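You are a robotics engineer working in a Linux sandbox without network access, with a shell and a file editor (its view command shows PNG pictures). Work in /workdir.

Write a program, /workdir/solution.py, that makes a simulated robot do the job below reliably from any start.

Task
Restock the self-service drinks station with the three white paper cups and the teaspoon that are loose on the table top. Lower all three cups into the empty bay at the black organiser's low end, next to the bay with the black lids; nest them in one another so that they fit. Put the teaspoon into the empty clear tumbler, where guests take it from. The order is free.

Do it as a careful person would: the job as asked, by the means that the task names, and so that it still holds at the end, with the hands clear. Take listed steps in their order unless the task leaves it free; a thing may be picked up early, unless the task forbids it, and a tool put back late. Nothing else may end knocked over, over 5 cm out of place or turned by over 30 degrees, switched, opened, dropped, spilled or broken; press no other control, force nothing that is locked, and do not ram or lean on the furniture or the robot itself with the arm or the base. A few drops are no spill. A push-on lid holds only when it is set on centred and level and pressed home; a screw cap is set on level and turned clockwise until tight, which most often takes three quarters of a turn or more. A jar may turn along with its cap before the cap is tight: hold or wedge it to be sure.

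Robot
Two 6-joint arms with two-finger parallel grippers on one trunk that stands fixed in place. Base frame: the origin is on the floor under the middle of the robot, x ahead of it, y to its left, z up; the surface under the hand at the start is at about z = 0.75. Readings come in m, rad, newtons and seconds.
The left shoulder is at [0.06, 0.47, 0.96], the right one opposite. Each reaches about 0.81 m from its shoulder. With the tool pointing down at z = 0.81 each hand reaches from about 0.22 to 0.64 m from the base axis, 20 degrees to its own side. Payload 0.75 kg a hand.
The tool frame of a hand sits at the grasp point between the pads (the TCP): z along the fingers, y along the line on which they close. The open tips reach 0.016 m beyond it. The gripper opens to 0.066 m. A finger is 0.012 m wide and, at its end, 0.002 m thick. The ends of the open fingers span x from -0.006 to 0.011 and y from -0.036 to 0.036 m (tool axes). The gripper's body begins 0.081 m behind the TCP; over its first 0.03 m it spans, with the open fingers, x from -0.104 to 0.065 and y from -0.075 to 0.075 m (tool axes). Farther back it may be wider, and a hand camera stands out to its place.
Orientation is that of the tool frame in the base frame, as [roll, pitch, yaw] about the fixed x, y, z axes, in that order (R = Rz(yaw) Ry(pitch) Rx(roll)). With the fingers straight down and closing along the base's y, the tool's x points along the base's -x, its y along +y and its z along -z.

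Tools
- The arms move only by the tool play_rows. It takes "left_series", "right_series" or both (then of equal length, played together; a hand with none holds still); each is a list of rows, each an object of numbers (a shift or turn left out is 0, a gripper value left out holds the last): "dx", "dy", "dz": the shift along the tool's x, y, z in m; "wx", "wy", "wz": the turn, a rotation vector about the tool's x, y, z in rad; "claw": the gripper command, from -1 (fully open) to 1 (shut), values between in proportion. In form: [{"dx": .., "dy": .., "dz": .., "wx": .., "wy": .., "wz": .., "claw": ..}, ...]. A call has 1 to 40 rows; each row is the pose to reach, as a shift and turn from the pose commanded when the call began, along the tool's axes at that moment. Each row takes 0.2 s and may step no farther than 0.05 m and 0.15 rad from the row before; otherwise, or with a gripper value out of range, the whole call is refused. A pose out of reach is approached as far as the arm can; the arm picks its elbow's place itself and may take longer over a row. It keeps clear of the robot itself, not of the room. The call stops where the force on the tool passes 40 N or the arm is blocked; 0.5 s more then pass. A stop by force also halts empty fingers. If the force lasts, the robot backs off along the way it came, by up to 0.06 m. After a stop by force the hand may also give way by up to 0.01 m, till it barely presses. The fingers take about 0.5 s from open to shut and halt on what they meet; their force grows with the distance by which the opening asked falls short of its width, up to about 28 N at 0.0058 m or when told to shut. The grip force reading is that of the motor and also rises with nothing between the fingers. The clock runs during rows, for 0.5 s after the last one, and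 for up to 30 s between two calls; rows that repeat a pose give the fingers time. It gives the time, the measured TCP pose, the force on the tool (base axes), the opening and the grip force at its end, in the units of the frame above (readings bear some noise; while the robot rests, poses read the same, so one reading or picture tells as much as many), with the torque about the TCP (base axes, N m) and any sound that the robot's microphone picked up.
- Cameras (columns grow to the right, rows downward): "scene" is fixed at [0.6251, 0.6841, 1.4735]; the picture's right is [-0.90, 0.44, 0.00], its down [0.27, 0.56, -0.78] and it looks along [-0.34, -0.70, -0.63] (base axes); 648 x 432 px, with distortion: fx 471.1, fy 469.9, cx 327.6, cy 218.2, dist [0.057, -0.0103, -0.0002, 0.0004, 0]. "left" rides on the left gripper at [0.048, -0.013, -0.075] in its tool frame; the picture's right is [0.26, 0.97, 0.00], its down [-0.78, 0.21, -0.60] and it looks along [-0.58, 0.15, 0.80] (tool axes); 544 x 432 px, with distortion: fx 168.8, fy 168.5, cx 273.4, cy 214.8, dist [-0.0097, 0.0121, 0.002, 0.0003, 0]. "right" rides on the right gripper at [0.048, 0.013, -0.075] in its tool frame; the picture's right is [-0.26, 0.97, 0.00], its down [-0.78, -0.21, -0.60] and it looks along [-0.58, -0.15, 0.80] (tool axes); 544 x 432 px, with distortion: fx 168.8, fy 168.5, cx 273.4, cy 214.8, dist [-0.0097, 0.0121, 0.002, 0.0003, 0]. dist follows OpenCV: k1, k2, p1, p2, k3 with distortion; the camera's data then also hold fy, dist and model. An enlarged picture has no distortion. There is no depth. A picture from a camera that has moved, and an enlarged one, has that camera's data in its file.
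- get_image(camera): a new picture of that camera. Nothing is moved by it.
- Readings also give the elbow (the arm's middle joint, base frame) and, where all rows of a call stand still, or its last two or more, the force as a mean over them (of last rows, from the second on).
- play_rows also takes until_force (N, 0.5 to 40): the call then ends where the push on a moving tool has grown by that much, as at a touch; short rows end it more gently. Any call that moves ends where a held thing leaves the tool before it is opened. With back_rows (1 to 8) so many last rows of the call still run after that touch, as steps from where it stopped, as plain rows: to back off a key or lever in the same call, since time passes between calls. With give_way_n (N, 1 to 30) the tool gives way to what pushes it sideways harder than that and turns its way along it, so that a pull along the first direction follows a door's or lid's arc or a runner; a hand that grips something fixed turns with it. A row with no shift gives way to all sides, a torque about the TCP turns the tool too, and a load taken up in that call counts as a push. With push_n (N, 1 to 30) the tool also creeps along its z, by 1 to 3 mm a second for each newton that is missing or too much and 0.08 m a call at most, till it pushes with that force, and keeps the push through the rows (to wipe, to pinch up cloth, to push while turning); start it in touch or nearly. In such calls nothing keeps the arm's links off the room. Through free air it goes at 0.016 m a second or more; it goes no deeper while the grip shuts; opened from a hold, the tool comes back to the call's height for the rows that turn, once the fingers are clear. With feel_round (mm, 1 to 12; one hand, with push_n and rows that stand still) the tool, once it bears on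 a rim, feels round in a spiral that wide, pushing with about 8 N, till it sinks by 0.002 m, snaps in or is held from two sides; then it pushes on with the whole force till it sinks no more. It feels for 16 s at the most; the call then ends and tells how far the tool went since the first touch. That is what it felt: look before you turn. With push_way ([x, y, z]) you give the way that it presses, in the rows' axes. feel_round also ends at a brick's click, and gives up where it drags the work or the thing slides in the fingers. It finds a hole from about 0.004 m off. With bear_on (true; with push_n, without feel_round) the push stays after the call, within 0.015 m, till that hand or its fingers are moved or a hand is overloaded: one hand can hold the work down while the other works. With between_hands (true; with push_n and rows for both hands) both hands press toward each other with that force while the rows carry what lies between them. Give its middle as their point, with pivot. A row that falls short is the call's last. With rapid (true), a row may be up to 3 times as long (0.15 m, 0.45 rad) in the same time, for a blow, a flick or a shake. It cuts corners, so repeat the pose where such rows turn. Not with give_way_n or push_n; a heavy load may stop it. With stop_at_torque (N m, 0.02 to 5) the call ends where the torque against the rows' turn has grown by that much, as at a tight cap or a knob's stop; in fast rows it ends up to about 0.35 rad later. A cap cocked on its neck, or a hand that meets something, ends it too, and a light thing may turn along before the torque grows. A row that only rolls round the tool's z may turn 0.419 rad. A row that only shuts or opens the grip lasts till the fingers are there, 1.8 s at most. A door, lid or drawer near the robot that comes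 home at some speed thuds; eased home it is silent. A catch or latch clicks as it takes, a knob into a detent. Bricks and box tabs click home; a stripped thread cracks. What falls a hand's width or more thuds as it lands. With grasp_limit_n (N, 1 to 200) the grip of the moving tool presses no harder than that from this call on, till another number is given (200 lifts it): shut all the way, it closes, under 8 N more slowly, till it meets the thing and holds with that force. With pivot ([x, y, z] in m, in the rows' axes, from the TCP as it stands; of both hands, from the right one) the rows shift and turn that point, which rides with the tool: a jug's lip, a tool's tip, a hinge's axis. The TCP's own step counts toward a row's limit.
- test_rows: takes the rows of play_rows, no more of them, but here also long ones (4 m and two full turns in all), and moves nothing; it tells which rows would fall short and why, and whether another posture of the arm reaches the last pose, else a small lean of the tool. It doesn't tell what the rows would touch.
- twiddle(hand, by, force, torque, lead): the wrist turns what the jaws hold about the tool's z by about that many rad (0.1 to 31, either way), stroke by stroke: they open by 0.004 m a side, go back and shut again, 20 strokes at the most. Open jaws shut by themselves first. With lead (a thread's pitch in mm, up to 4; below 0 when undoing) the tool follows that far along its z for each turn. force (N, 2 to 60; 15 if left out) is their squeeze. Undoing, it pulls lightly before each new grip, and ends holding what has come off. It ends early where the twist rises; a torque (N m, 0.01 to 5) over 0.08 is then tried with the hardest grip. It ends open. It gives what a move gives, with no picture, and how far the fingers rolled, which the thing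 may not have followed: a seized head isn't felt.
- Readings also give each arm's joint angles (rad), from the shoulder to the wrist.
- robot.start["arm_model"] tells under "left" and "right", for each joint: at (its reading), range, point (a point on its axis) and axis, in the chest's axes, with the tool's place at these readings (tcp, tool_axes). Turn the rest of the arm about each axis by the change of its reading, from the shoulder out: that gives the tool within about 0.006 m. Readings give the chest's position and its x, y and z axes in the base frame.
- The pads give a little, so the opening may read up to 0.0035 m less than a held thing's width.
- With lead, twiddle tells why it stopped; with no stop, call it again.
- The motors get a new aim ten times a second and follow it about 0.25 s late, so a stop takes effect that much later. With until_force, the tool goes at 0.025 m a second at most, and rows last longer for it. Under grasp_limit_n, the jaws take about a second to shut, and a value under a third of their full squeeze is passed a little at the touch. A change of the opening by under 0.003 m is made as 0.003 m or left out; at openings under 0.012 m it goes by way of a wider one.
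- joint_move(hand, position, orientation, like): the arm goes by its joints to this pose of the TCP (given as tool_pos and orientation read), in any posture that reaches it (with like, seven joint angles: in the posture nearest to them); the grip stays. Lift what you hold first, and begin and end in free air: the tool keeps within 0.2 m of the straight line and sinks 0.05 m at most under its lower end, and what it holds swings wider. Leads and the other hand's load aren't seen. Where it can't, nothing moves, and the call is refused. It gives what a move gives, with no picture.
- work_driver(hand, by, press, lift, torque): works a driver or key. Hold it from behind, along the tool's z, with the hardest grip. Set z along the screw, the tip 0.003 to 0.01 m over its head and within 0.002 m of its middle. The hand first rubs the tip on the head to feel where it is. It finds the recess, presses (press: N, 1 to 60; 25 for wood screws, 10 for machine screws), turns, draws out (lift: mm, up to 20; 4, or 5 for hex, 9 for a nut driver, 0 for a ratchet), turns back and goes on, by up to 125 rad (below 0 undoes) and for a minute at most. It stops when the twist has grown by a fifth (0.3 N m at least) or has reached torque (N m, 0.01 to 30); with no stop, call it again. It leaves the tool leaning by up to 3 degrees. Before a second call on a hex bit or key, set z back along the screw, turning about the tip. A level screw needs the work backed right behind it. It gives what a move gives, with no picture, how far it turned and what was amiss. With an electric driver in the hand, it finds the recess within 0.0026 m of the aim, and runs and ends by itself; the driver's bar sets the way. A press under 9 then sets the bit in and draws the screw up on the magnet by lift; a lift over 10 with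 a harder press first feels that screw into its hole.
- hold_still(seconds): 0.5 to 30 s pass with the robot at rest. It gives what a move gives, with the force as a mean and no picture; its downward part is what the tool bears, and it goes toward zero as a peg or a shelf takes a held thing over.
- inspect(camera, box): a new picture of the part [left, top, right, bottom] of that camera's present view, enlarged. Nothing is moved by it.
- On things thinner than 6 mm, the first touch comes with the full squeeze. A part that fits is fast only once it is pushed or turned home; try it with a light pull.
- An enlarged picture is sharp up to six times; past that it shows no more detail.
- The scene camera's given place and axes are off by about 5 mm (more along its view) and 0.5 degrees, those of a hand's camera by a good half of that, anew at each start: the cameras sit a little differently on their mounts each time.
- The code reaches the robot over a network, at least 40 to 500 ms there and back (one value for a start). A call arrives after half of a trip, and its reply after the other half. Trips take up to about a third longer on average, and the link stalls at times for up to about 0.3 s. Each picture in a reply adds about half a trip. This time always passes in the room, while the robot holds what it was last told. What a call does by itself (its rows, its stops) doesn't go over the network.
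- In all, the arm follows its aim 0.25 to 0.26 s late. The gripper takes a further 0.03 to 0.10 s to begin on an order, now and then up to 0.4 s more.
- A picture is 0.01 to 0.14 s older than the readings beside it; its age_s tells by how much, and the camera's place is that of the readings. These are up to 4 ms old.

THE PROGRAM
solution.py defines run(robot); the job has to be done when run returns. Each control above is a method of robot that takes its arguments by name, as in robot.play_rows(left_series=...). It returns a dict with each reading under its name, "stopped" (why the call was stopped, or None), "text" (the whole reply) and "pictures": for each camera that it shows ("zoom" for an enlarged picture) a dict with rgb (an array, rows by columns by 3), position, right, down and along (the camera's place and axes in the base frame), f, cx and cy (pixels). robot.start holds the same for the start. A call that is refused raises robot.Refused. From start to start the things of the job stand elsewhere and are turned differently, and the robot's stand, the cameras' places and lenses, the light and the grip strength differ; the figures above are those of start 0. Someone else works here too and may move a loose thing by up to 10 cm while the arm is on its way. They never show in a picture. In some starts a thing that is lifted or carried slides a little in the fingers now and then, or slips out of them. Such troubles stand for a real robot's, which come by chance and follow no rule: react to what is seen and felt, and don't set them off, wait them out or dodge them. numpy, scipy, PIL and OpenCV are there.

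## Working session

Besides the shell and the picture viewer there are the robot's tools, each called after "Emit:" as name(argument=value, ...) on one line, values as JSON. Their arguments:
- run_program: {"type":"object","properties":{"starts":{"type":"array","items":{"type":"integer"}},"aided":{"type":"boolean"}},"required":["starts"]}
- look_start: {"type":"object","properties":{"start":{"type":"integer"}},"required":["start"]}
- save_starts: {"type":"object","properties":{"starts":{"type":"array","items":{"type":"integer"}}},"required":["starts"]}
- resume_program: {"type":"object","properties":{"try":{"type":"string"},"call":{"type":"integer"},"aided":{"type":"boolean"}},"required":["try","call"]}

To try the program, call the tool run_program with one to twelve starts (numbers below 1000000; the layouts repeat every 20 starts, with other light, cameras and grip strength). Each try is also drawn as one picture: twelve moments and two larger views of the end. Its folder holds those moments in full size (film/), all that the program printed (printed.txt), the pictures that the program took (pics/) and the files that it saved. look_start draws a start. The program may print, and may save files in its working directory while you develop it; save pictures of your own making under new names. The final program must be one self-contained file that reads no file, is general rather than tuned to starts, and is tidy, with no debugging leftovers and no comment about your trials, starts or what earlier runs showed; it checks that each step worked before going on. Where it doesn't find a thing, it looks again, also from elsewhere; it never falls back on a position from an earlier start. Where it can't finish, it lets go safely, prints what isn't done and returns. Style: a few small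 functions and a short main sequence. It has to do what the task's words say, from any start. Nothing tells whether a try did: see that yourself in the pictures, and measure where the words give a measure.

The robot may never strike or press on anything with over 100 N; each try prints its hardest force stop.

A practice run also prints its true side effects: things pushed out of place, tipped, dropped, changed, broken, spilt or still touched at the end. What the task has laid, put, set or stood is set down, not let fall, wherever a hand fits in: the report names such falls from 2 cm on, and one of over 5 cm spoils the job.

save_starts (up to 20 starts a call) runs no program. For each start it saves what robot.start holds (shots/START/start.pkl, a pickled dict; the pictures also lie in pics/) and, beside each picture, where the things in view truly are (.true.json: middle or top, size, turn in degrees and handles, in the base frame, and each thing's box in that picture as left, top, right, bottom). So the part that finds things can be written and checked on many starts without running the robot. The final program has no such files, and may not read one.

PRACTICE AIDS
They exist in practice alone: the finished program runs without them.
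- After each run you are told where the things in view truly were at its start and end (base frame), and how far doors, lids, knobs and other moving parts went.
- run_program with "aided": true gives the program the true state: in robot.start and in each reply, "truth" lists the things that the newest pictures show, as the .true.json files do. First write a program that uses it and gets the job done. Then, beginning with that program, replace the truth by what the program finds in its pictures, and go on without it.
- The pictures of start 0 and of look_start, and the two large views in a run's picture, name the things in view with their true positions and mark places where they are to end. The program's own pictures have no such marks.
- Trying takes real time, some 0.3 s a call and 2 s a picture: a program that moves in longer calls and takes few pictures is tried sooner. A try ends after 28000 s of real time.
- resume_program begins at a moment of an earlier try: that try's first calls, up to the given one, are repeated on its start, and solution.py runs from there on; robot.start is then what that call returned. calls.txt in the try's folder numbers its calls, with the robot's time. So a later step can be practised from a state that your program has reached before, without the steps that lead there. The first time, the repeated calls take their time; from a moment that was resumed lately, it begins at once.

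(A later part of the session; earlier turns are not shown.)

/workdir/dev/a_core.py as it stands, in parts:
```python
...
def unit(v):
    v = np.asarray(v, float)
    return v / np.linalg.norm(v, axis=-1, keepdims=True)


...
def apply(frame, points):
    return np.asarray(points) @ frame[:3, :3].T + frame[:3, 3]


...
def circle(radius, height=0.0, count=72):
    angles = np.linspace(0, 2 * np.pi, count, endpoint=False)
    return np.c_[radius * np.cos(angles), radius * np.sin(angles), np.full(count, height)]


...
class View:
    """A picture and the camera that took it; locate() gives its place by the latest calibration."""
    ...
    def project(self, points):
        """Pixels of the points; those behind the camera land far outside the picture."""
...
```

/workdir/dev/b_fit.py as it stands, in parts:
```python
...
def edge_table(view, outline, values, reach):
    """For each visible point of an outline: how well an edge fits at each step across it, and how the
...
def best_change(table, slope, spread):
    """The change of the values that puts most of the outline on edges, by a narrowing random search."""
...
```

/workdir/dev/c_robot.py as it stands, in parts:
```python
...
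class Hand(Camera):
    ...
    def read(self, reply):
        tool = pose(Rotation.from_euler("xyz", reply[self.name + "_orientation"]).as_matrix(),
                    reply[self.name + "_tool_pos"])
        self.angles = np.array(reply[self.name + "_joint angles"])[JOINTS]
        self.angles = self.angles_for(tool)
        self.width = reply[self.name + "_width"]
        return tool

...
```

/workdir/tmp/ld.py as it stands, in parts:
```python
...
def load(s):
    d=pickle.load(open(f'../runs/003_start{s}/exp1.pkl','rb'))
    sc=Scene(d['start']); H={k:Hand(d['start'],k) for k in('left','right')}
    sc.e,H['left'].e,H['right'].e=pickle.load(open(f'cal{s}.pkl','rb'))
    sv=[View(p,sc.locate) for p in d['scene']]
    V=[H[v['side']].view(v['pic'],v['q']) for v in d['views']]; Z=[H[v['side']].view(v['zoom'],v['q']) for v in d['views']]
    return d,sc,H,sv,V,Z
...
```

Emit:
run_program(starts=[1,3], aided=true)

```text
start 1: the program ran to its end; ended at 289 s after 130 calls; force stops 0; side effects: none; picture: runs/004_start1/film.png
truly, at the start (base frame, m): paper cup middle [0.442, 0.18, 0.815], turned 70.0 degrees; front left organiser bay top [0.596, 0.213, 0.753], turned -90.0 degrees; paper cup middle [0.346, 0.365, 0.815], turned 86.0 degrees; paper cup middle [0.288, 0.235, 0.815], turned 160.0 degrees; teaspoon middle [0.267, -0.05, 0.757], turned 47.0 degrees; tumbler middle [0.593, -0.122, 0.796], turned -69.0 degrees; cup lid middle [0.515, -0.625, 0.758], turned 10.0 degrees; cup lid middle [0.44, 0.559, 0.785], turned -48.0 degrees; cup lid middle [0.44, 0.559, 0.779], turned -115.0 degrees; cup lid middle [0.313, 0.531, 0.779], turned -115.0 degrees; plastic bag middle [0.38, 0.547, 0.773]; cup lid middle [0.44, 0.559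, 0.773], turned 177.0 degrees; cup lid middle [0.313, 0.531, 0.773], turned 178.0 degrees; cup lid middle [0.44, 0.559, 0.767], turned 110.0 degrees; cup lid middle [0.313, 0.531, 0.767], turned 110.0 degrees; wooden tray middle [0.378, 0.536, 0.758], turned -89.0 degrees
truly, at the end (base frame, m): paper cup middle [0.442, 0.18, 0.815], turned 70.0 degrees; front left organiser bay top [0.596, 0.213, 0.753], turned -90.0 degrees; paper cup middle [0.346, 0.365, 0.815], turned 86.0 degrees; paper cup middle [0.288, 0.235, 0.815], turned 160.0 degrees; teaspoon middle [0.267, -0.05, 0.757], turned 47.0 degrees; tumbler middle [0.593, -0.122, 0.796], turned -69.0 degrees; cup lid middle [0.313, 0.531, 0.779], turned -115.0 degrees; cup lid middle [0.313, 0.531, 0.773], turned 178.0 degrees; cup lid middle [0.313, 0.531, 0.767], turned 110.0 degrees; plastic bag middle [0.38, 0.547, 0.773]; cup lid middle [0.44, 0.559, 0.785], turned -48.0 degrees; cup lid middle [0.44, 0.559, 0.779], turned -115.0 degrees; cup lid middle [0.44, 0.559, 0.773], turned 177.0 degrees; wooden tray middle [0.378, 0.536, 0.758], turned -89.0 degrees; cup lid middle [0.44, 0.559, 0.767], turned 110.0 degrees; cup lid middle [0.515, -0.625, 0.758], turned 10.0 degrees
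[54, 160, 249, 261, 241, 157, 169, 138, 177, 135, 132, 208, 149, 235] 0.6967426149482614
[50, 166, 240, 250, 269, 151, 161, 151, 200, 166, 141, 207, 174, 253] 0.48112345205582524
time 209.27022457122803
scene [-0.2  0.7  1.5 -7.5 -8.9 -0.1]
left [  6.5  -0.9   6.1 -25.9 -12.1  44.4  -1.9  -2.1  -0.1   1.6  -3.4  -1.1
  -1.2  -2.1   0.1]
right [ -8.3  -3.7   6.1  33.1  14.  -34.2   3.2  -2.6   0.7   1.3   0.4  -5.7
   0.5   0.9  -0.2]
[[  0.           0.           0.           0.           0.
    0.        ]
 [  3.15996444  -2.40821626   1.08464733   0.80608411   7.45970483
    4.30845269]
 [ -0.86779658 -24.89978491 -15.1320872   -2.20279716  -4.90818458
   -1.25724506]]
left 0 [-0.2 -0.6  1.2 -0.4 -4.8 -1.5] [-0.2  0.3  1.2 -0.1 -0.5 -1.4]
left 1.2 [-0.3  0.7 -1.7  5.2 -1.9  0.1] [ 0.2 -0.2 -1.6 -2.2 -2.5  6.2]
left 2.4 [-1.3  2.2 -1.3  9.5  9.3  3.7] [-0.1  0.1  0.6 -1.5  2.5 -1.3]
left -1.2 [  1.3  -2.2   4.1 -11.4 -10.8  -8. ] [ 0.1  0.1  0.3  2.4 -1.1 -1.1]
left -2.4 [ 0.3 -0.7 -1.1 -2.  -1.  -0.6] [-0.1 -0.3 -0.7  0.1  0.8 -0.5]
right 0 [-0.3 -0.   0.6  4.2 -1.1 -3.1] [ 0.1 -1.1 -0.1 -0.2 -1.  -7.1]
right 1.2 [-1.4  0.3 -0.6 -1.9  2.8  1.4] [-0.4  0.3 -0.1 -1.3 -1.3  1.4]
right 2.4 [ 1.8 -0.1  0.9  4.1 -3.9  3. ] [-0.   0.7  0.2  1.7  2.1 -0.9]
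right -1.2 [-2.2  1.   0.4  2.6  2.6  2.8] [ 1.3 -0.3  0.1  2.4 -7.3 -1.3]
right -2.4 [-2.   0.2 -1.2 -1.2  9.9 -3.2] [ 0.1 -0.   0.1  2.4  0.6  1.7]

start 3: the program ran to its end; ended at 300 s after 132 calls; force stops 0; side effects: none; picture: runs/004_start3/film.png
truly, at the start (base frame, m): paper cup middle [0.393, 0.129, 0.815], turned -76.0 degrees; front left organiser bay top [0.596, 0.163, 0.753], turned -90.0 degrees; paper cup middle [0.412, 0.283, 0.815], turned -168.0 degrees; paper cup middle [0.256, 0.26, 0.815], turned 50.0 degrees; teaspoon middle [0.285, -0.119, 0.757], turned -125.0 degrees; tumbler middle [0.596, -0.137, 0.796], turned 47.0 degrees; cup lid middle [0.44, 0.509, 0.785], turned -48.0 degrees; cup lid middle [0.44, 0.509, 0.779], turned -115.0 degrees; cup lid middle [0.44, 0.509, 0.773], turned 177.0 degrees; plastic bag middle [0.38, 0.497, 0.773]; cup lid middle [0.313, 0.481, 0.779], turned -115.0 degrees; cup lid middle [0.44, 0.509, 0.767], turned 110.0 degrees; cup lid middle [0.313, 0.481, 0.773], turned 178.0 degrees; wooden tray middle [0.378, 0.486, 0.758], turned -89.0 degrees; cup lid middle [0.313, 0.481, 0.767], turned 110.0 degrees; cup lid middle [0.596, 0.037, 0.791], turned 120.0 degrees
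truly, at the end (base frame, m): paper cup middle [0.393, 0.129, 0.815], turned -76.0 degrees; front left organiser bay top [0.596, 0.163, 0.753], turned -90.0 degrees; paper cup middle [0.412, 0.283, 0.815], turned -168.0 degrees; paper cup middle [0.256, 0.26, 0.815], turned 50.0 degrees; teaspoon middle [0.285, -0.119, 0.757], turned -125.0 degrees; tumbler middle [0.596, -0.137, 0.796], turned 47.0 degrees; cup lid middle [0.313, 0.481, 0.779], turned -115.0 degrees; cup lid middle [0.313, 0.481, 0.773], turned 178.0 degrees; cup lid middle [0.313, 0.481, 0.767], turned 110.0 degrees; plastic bag middle [0.38, 0.497, 0.773]; wooden tray middle [0.378, 0.486, 0.758], turned -89.0 degrees; cup lid middle [0.515, -0.675, 0.758], turned 10.0 degrees
[43, 76, 155, 197, 154, 137, 103, 205, 219, 164, 115, 195, 137, 349] 0.6551466325207416
[47, 84, 159, 219, 148, 171, 106, 208, 220, 165, 122, 191, 146, 359] 0.4456618581408512
time 205.08422470092773
scene [-3.  -1.1 -0.1  3.5 -5.7 -0.8]
left [-3.3 -2.2 -1.4 19.7 63.  29.4 13.   4.2 -1.6  0.9 -1.2 -4.3 -4.1 -5.5
 -0. ]
right [-4.6 -7.5 11.6 13.2 19.7 31.6  6.2  2.9 -2.4 -3.5  1.3 -0.7 -2.3  3.6
 -0.1]
[[  0.           0.           0.          -0.92554378   0.
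    0.        ]
 [  0.706562    -6.76094264   3.32312624   0.9208732    8.38321206
    1.56298776]
 [ -2.57152512 -24.6389892  -11.68823757   0.10661332  -2.35740004
    1.16612572]]
left 0 [-0.8  0.5  0.2  4.4 -2.1  0.8] [-0.4  0.1  1.6 -3.  -0.2 -3.6]
left 1.2 [ 1.1 -1.5  1.9 -5.1 -5.1 -4.3] [-0.4  0.6 -0.8  1.7  2.7  1. ]
left 2.4 [ 0.9 -1.2  2.6 -6.  -8.3  2.4] [-0.1  0.   0.1 -0.  -0.3  2.1]
left -1.2 [-0.3  0.9 -2.5  6.6  4.7 -4.1] [ 0.1 -0.5 -1.4 -3.3 -1.5 -6.9]
left -2.4 [-0.3 -0.6 -0.8 -0.2 -3.  -7.1] [ 0.1  0.3  0.5 -0.4  1.8  2.7]
right 0 [ 0.9  0.1  1.4 -2.1  4.4  1.6] [-0.8 -0.3  1.2  3.  -0.3  1.3]
right 1.2 [-1.9 -0.9 -1.1 -7.5  5.  -0.8] [ 0.5 -0.4 -0.9 -3.2  1.5  4.2]
right 2.4 [-2.  -0.1 -2.  -1.3  4.3  3. ] [ 0.4 -0.3 -0.5 -1.   1.3  2.1]
right -1.2 [-0.7  0.1  1.3  1.6  1.  -4.8] [ 0.5  0.8 -0.1  2.4 -5.6  0.2]
right -2.4 [ 0.3 -0.1 -0.8 -1.1 -1.5 -0.6] [ 0.1 -0.7  0.  -4.  -0.4  3.5]
```

```bash
cd /workdir && cat > tmp/ld2.py <<'EOF'
import sys,pickle,os
src=''.join(open('/workdir/dev/'+f).read() for f in sorted(os.listdir('/workdir/dev')) if f[1]=='_' and f.endswith('.py'))
exec(compile(src,'all','exec'))
np.set_printoptions(suppress=True,precision=2,linewidth=180)
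def mk(d):
    return View(dict(rgb=d['rgb'],f=d['focus'][0],fy=d['focus'][1],cx=d['centre'][0],cy=d['centre'][1],dist=d['dist']),lambda c=d['cam']:c)
def draw(v,polys,k=1,gamma=0.6,col=(0,255,0),dots=False,im=None):
    if im is None: im=cv2.resize((255*(v.rgb[...,::-1]/255)**gamma).astype(np.uint8),None,fx=k,fy=k,interpolation=cv2.INTER_CUBIC)
    for P in polys:
        uv=(v.project(np.array(P,float))+0.5)*k-0.5
        if dots:
            for u in uv:
                if abs(u).max()<9000: cv2.circle(im,tuple(np.round(u*16).astype(int)),16,col,-1,cv2.LINE_AA,4)
        elif np.abs(uv).max()<9000: cv2.polylines(im,[np.round(uv*16).astype(np.int32)],False,col,1,cv2.LINE_AA,4)
    return im
def mont(ims,n,name='/workdir/tmp/a.png'):
    h=max(i.shape[0] for i in ims); w=max(i.shape[1] for i in ims)
    ims=[cv2.copyMakeBorder(i,0,h-i.shape[0],0,w-i.shape[1],0) for i in ims]
    while len(ims)%n: ims.append(ims[0]*0)
    cv2.imwrite(name,np.vstack([np.hstack(ims[i:i+n]) for i in range(0,len(ims),n)]))
def boxlines(lo,hi):
    L=[]
    for ax in range(3):
        o=[i for i in range(3) if i!=ax]
        for a in (lo,hi):
            for b in (lo,hi):
                p=np.zeros(3);q=np.zeros(3);p[ax]=lo[ax];q[ax]=hi[ax];p[o[0]]=q[o[0]]=a[o[0]];p[o[1]]=q[o[1]]=b[o[1]];L.append([p,q])
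    return np.array(L)
EOF
cat > tmp/f1.py <<'EOF'
from ld2 import *
d=pickle.load(open('../runs/004_start3/exp2.pkl','rb'))
ims=[]
for b in d['body'][:6]:
    v=mk(b['views'][0])
    ims.append(draw(v,list(apply(b['tool'],boxlines([-.104,-.075,-.111],[.065,.075,-.081])))+list(apply(b['tool'],boxlines([-.006,-.036,0],[.011,.036,.016]))),gamma=0.5))
mont(ims,3)
EOF
cd tmp && python f1.py
```

```text
(no output)
```

View /workdir/tmp/a.png

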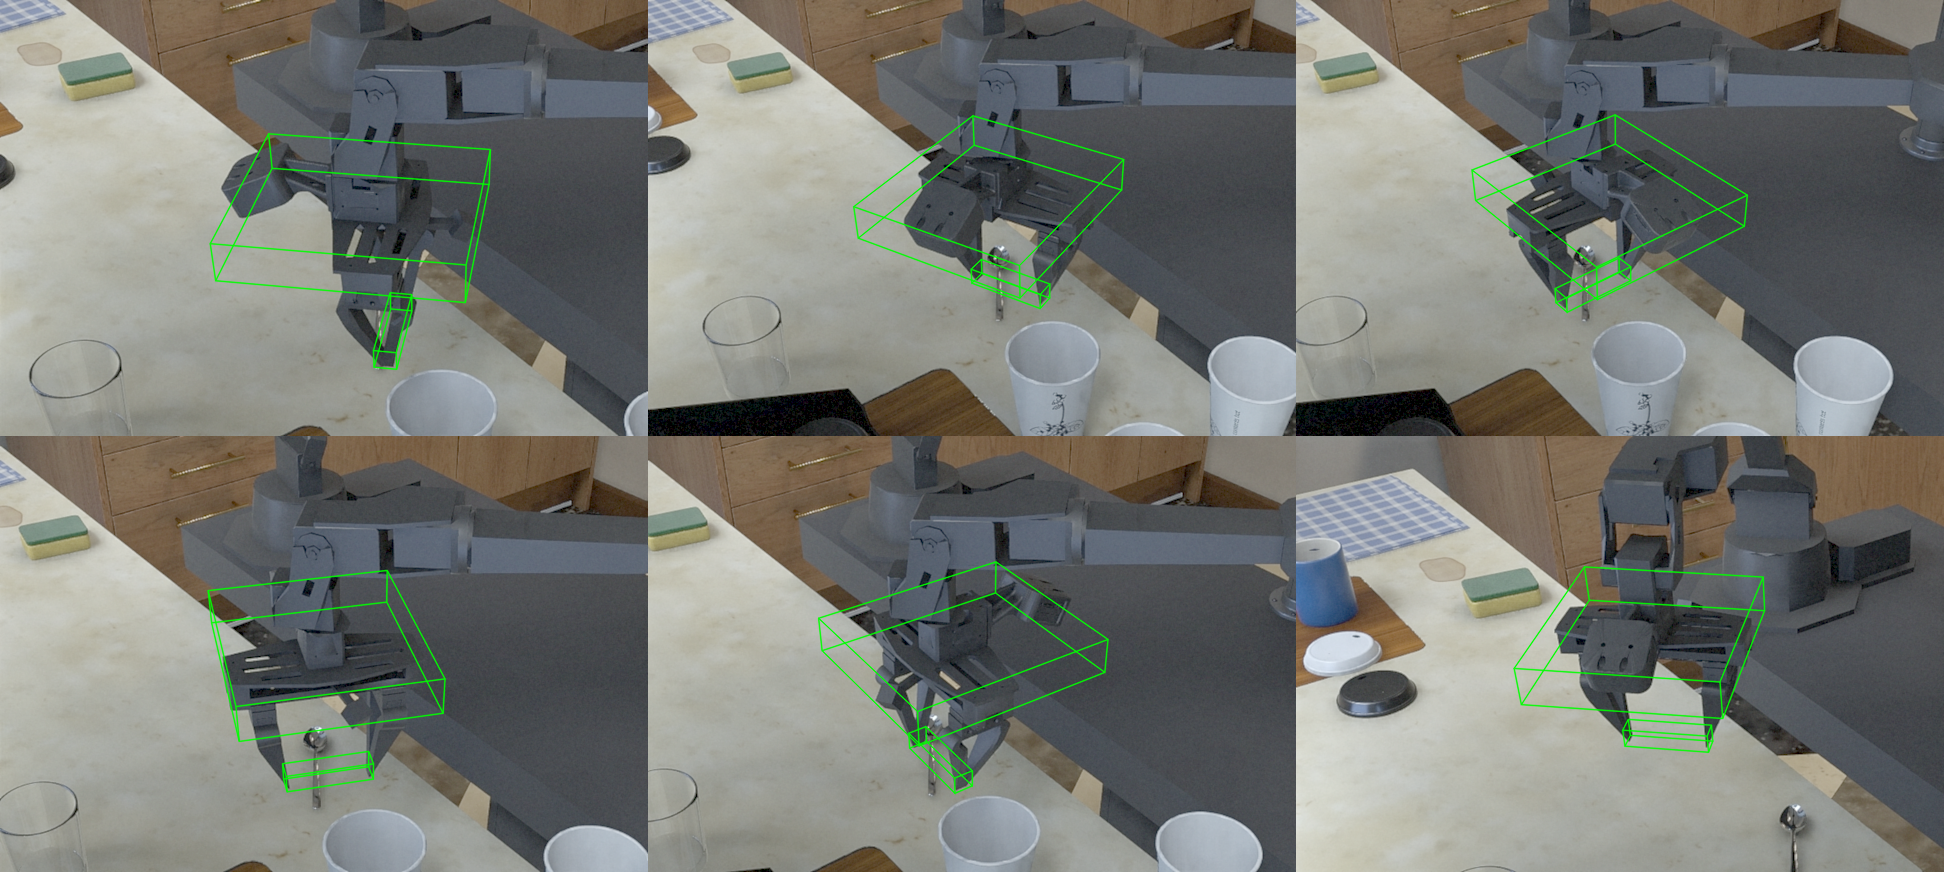

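```bash
cd /workdir && cat > tmp/f2.py <<'EOF'
from ld2 import *
ims=[]
for s in (1,3):
  d=pickle.load(open(f'../runs/004_start{s}/exp2.pkl','rb'))
  for b in d['fingers']:
    print(b['width'])
    if abs(b['width']-0.04)<0.005: continue
    v=mk(b['view']); w=b['width']/2
    L=[[[-.006,y,-.02],[-.006,y,.016],[.006,y,.016],[.006,y,-.02]] for y in (-w,w)]
    ims.append(draw(v,list(apply(b['tool'],L)),gamma=0.5))
mont(ims,3)
EOF
cd tmp && python f2.py
```

```text
0.0659
0.04
0.02
0.0
0.0659
0.04
0.02
0.0
0.066
0.04
0.02
0.0
0.066
0.04
0.02
0.0
```

View /workdir/tmp/a.png

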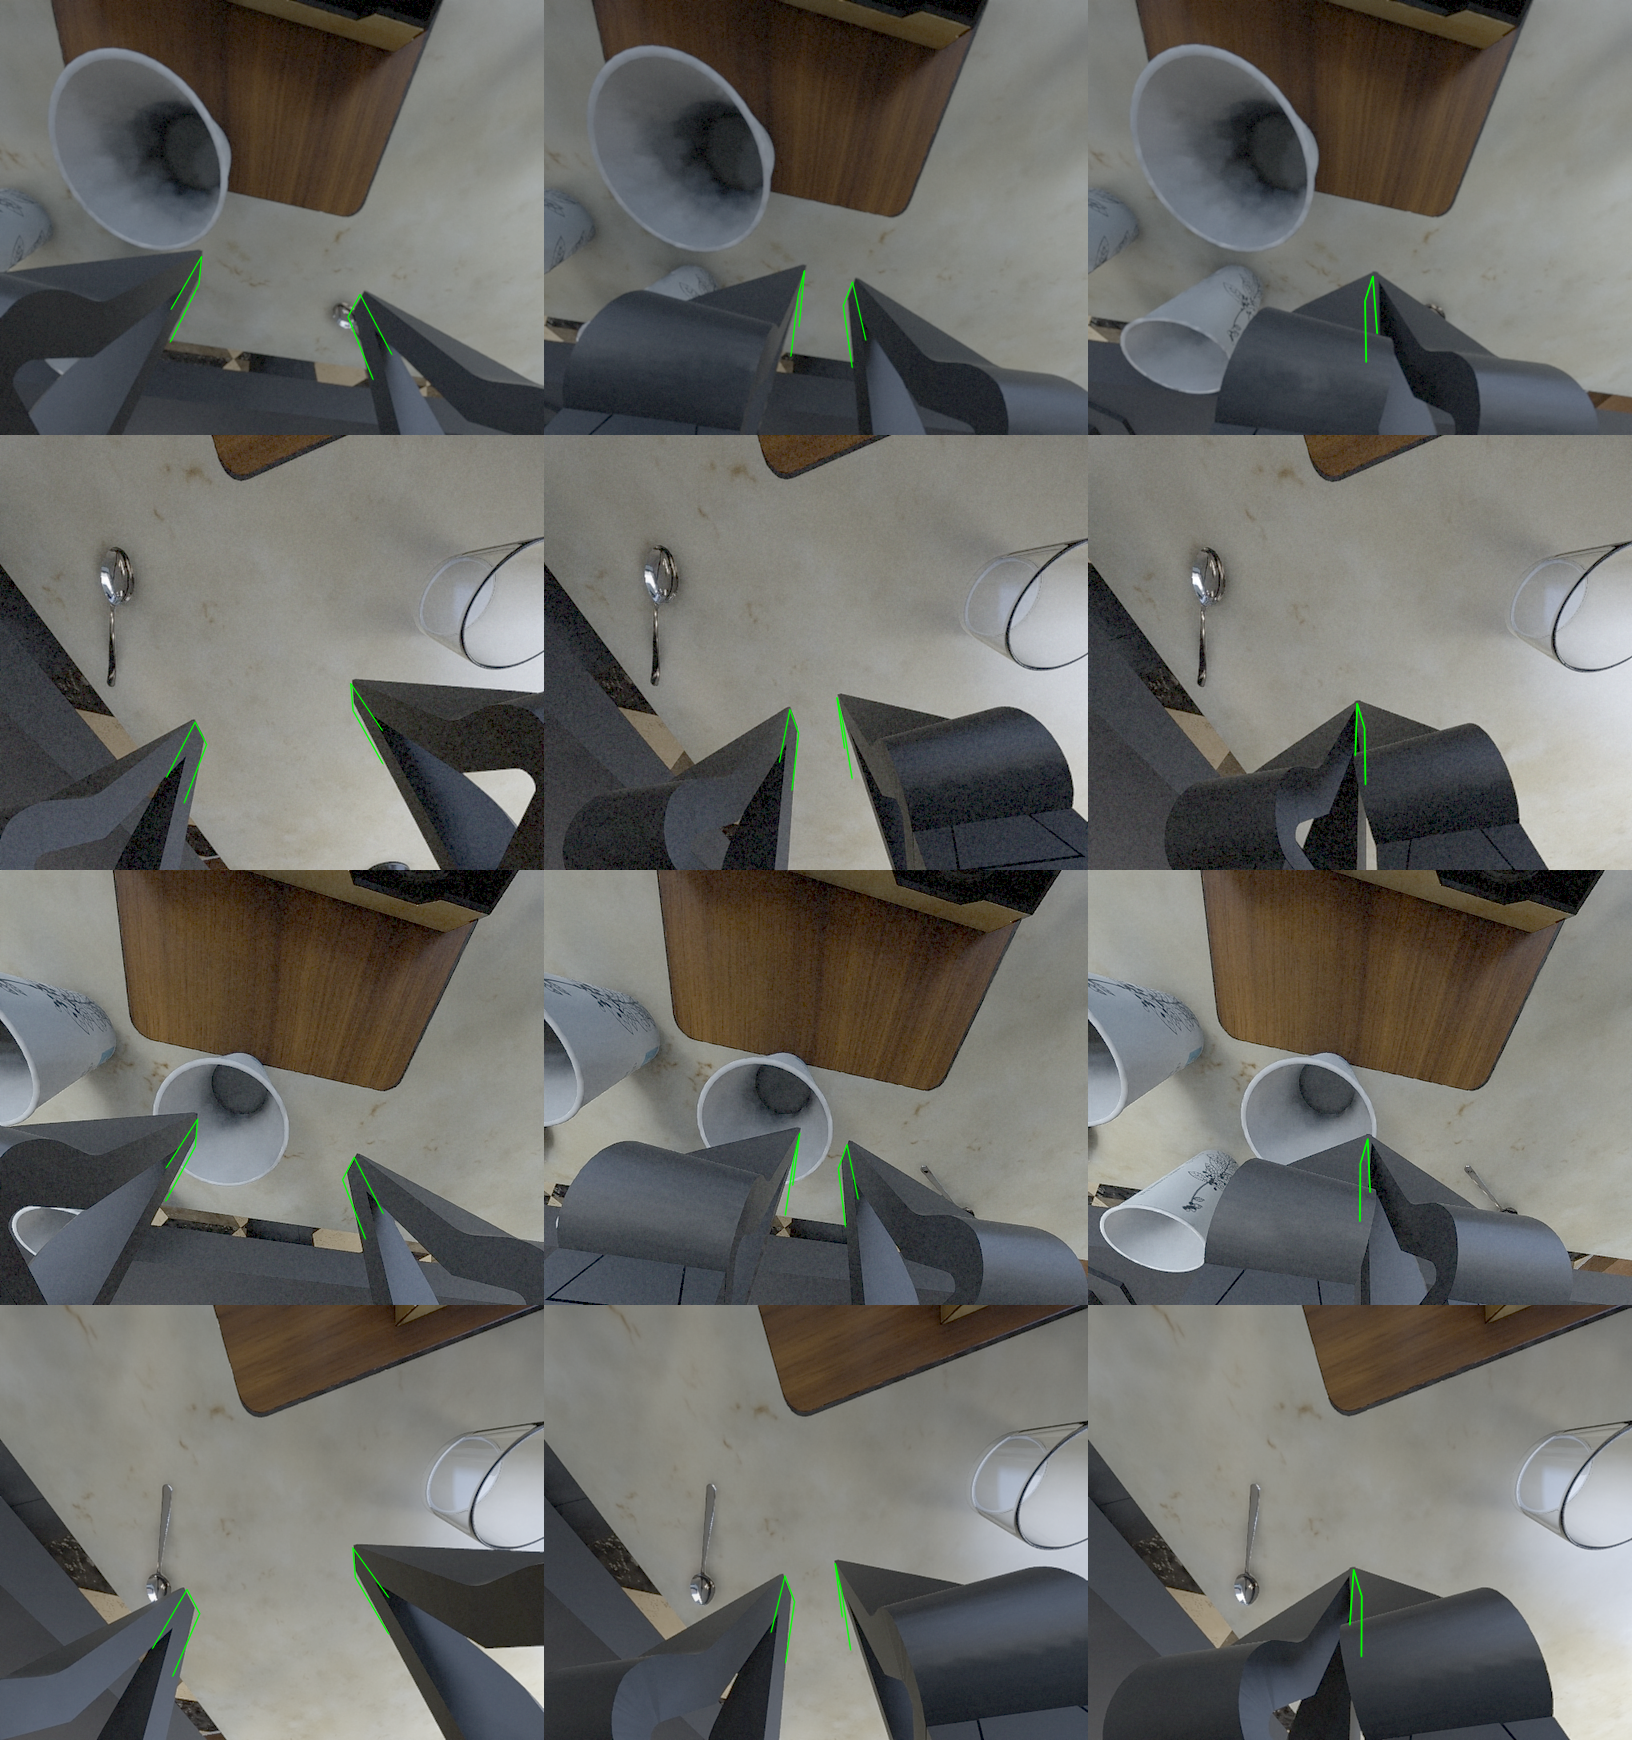

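```bash
cd /workdir && cat > tmp/f3.py <<'EOF'
from ld2 import *
ims=[]
for s,ks in ((3,(0,1,2,3,5,6)),(1,(0,1,3))):
  d=pickle.load(open(f'../runs/004_start{s}/exp2.pkl','rb'))
  for k in ks:
    b=d['body'][k]
    v=mk(b['tips'][0]); w=0.033
    L=[[[-.006,y,-.02],[-.006,y,.016],[.006,y,.016],[.006,y,-.02]] for y in (-w,w)]
    ims.append(draw(v,list(apply(b['tool'],L)),gamma=0.5))
mont(ims,3)
EOF
cd tmp && python f3.py
```

```text
(no output)
```

View /workdir/tmp/a.png

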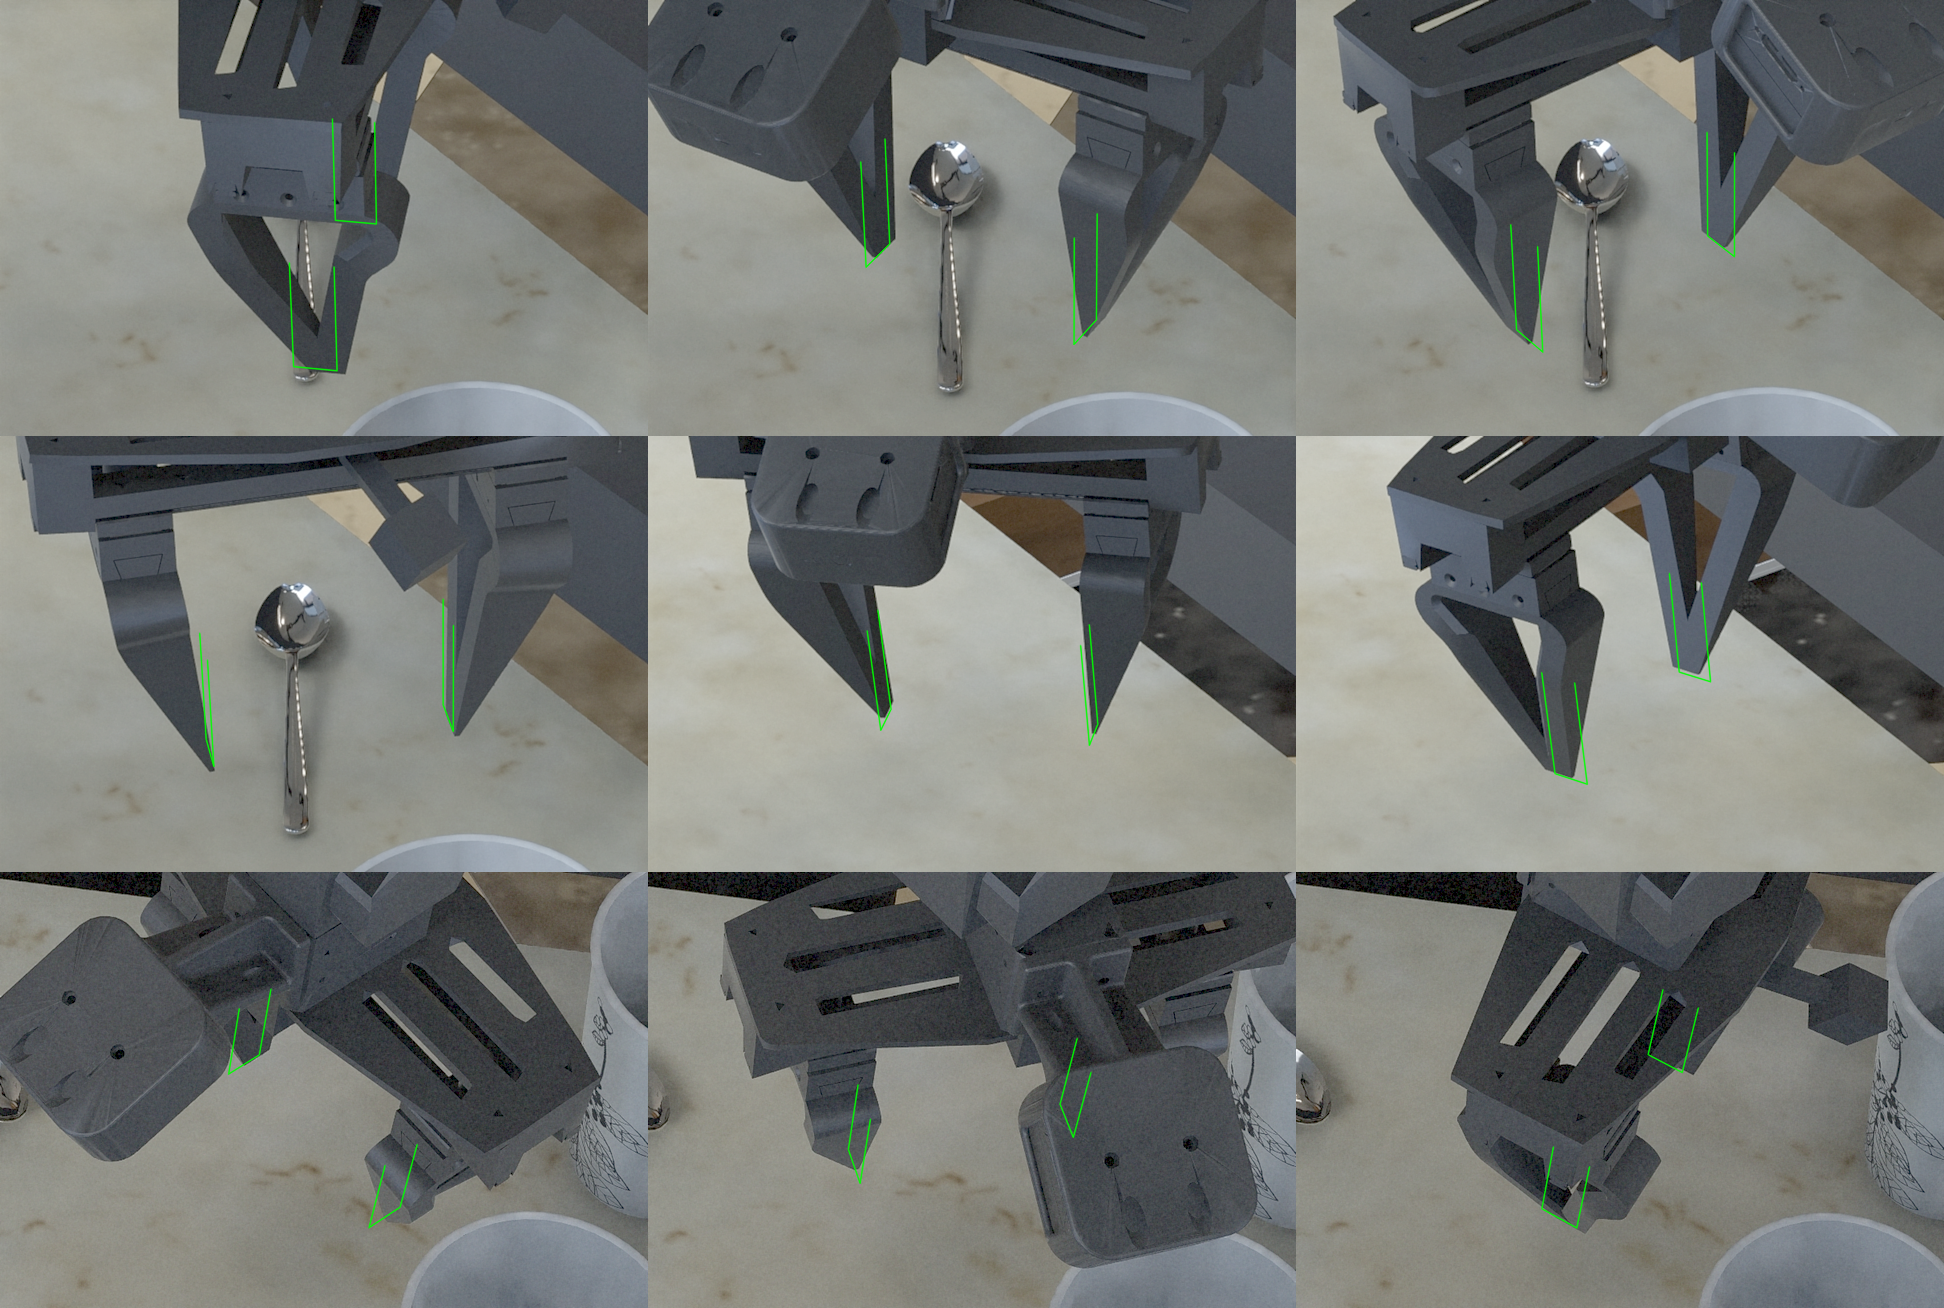

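```bash
cd /workdir && cat > tmp/f4.py <<'EOF'
from ld2 import *
def seg(a,b,n):
    a=np.array(a,float);b=np.array(b,float); return a+(np.arange(n)[:,None]+.5)/n*(b-a),np.tile(unit(b-a),(n,1))
def edges(v,w,which):
    xa,xb,zt,t,xa2,xb2,t2,y2=v
    L=[]
    for s in (-1,1):
        E=dict(e1=([xa,s*w/2,zt],[xa2,s*(w/2+y2),zt-.035],16), e2=([xb,s*w/2,zt],[xb2,s*(w/2+y2),zt-.035],16),
               e3=([xa,s*(w/2+t),zt],[xa2,s*(w/2+t2),zt-.035],16), e4=([xb,s*(w/2+t),zt],[xb2,s*(w/2+t2),zt-.035],16),
               tip=([xa,s*w/2,zt],[xb,s*w/2,zt],8))
        L+=[seg(*E[k]) for k in which]
    return np.concatenate([l[0] for l in L]),np.concatenate([l[1] for l in L])
D={s:pickle.load(open(f'../runs/004_start{s}/exp2.pkl','rb')) for s in (1,3)}
items=[]
for s,d in D.items():
    for b in d['fingers']:
        if b['width']>0.03: items.append(((s,b['side']),mk(b['view']),b['tool'],b['width'],('e1','e4','tip')))
    if s==3:
      for b in d['body']:
        for t in b['tips']: items.append(((s,b['side']),mk(t),b['tool'],0.066,('e1','e2','e3','e4','tip')))
keys=sorted({i[0] for i in items})
def joint(v0,spread,reach):
    T=[];S=[]
    for k,view,tool,w,which in items:
        j=8+3*keys.index(k)
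        def o(v,eye):
            p,a=edges(v[:8],w,which); return apply(tool,p+v[j:j+3]),a@tool[:3,:3].T,0,0
        t,sl=edge_table(view,o,v0,reach); T.append(t*(3 if len(which)==3 else 1));S.append(sl)
    return v0+best_change(np.concatenate(T),np.concatenate(S),spread)
v=np.r_[-.002,.008,.016,.0015,-.022,.016,.014,0,np.zeros(12)]
sp=np.r_[.0007,.0007,.0007,.0005,.003,.003,.003,.001,np.full(12,.0007)]
for it in range(6):
    v=joint(v,sp*(1 if it<3 else .4),0.006 if it<3 else 0.003); print(v*1000)
ims=[]
for k,view,tool,w,which in items:
    j=8+3*keys.index(k)
    if w>0.06 and len(ims)<12: ims.append(draw(view,[apply(tool,edges(v[:8],w,which)[0]+v[j:j+3])],dots=True,gamma=.5))
mont(ims,4)
EOF
cd tmp && python f4.py
```

```text
[ -1.37   8.63  15.93   1.36 -12.04  15.59  16.39   3.84  -0.2    0.32  -0.18  -1.26   0.48   0.49  -0.37  -0.06   0.22  -0.72  -0.01  -0.87]
[ -0.98   8.67  15.69   1.11 -13.71  15.46  16.79   3.41   0.23   0.27  -0.58  -1.28   0.47   0.19  -0.29   0.02   0.62  -0.68   0.02  -0.84]
[ -1.13   8.52  16.     1.11 -13.86  15.31  16.79   3.41   0.37   0.27  -0.86  -1.13   0.47  -0.12  -0.14   0.02   0.32  -0.54   0.02  -1.15]
[ -1.12   8.53  15.92   1.11 -13.85  15.32  16.79   3.41   0.36   0.27  -0.79  -1.14   0.47  -0.04  -0.15   0.02   0.4   -0.55   0.02  -1.07]
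[ -0.99   8.66  15.92   1.11 -13.71  15.46  16.8    3.41   0.22   0.27  -0.78  -1.28   0.47  -0.04  -0.29   0.02   0.39  -0.69   0.02  -1.07]
[ -0.96   8.69  15.94   1.11 -13.69  15.49  16.8    3.41   0.19   0.27  -0.79  -1.3    0.47  -0.05  -0.32   0.02   0.38  -0.71   0.02  -1.08]
```

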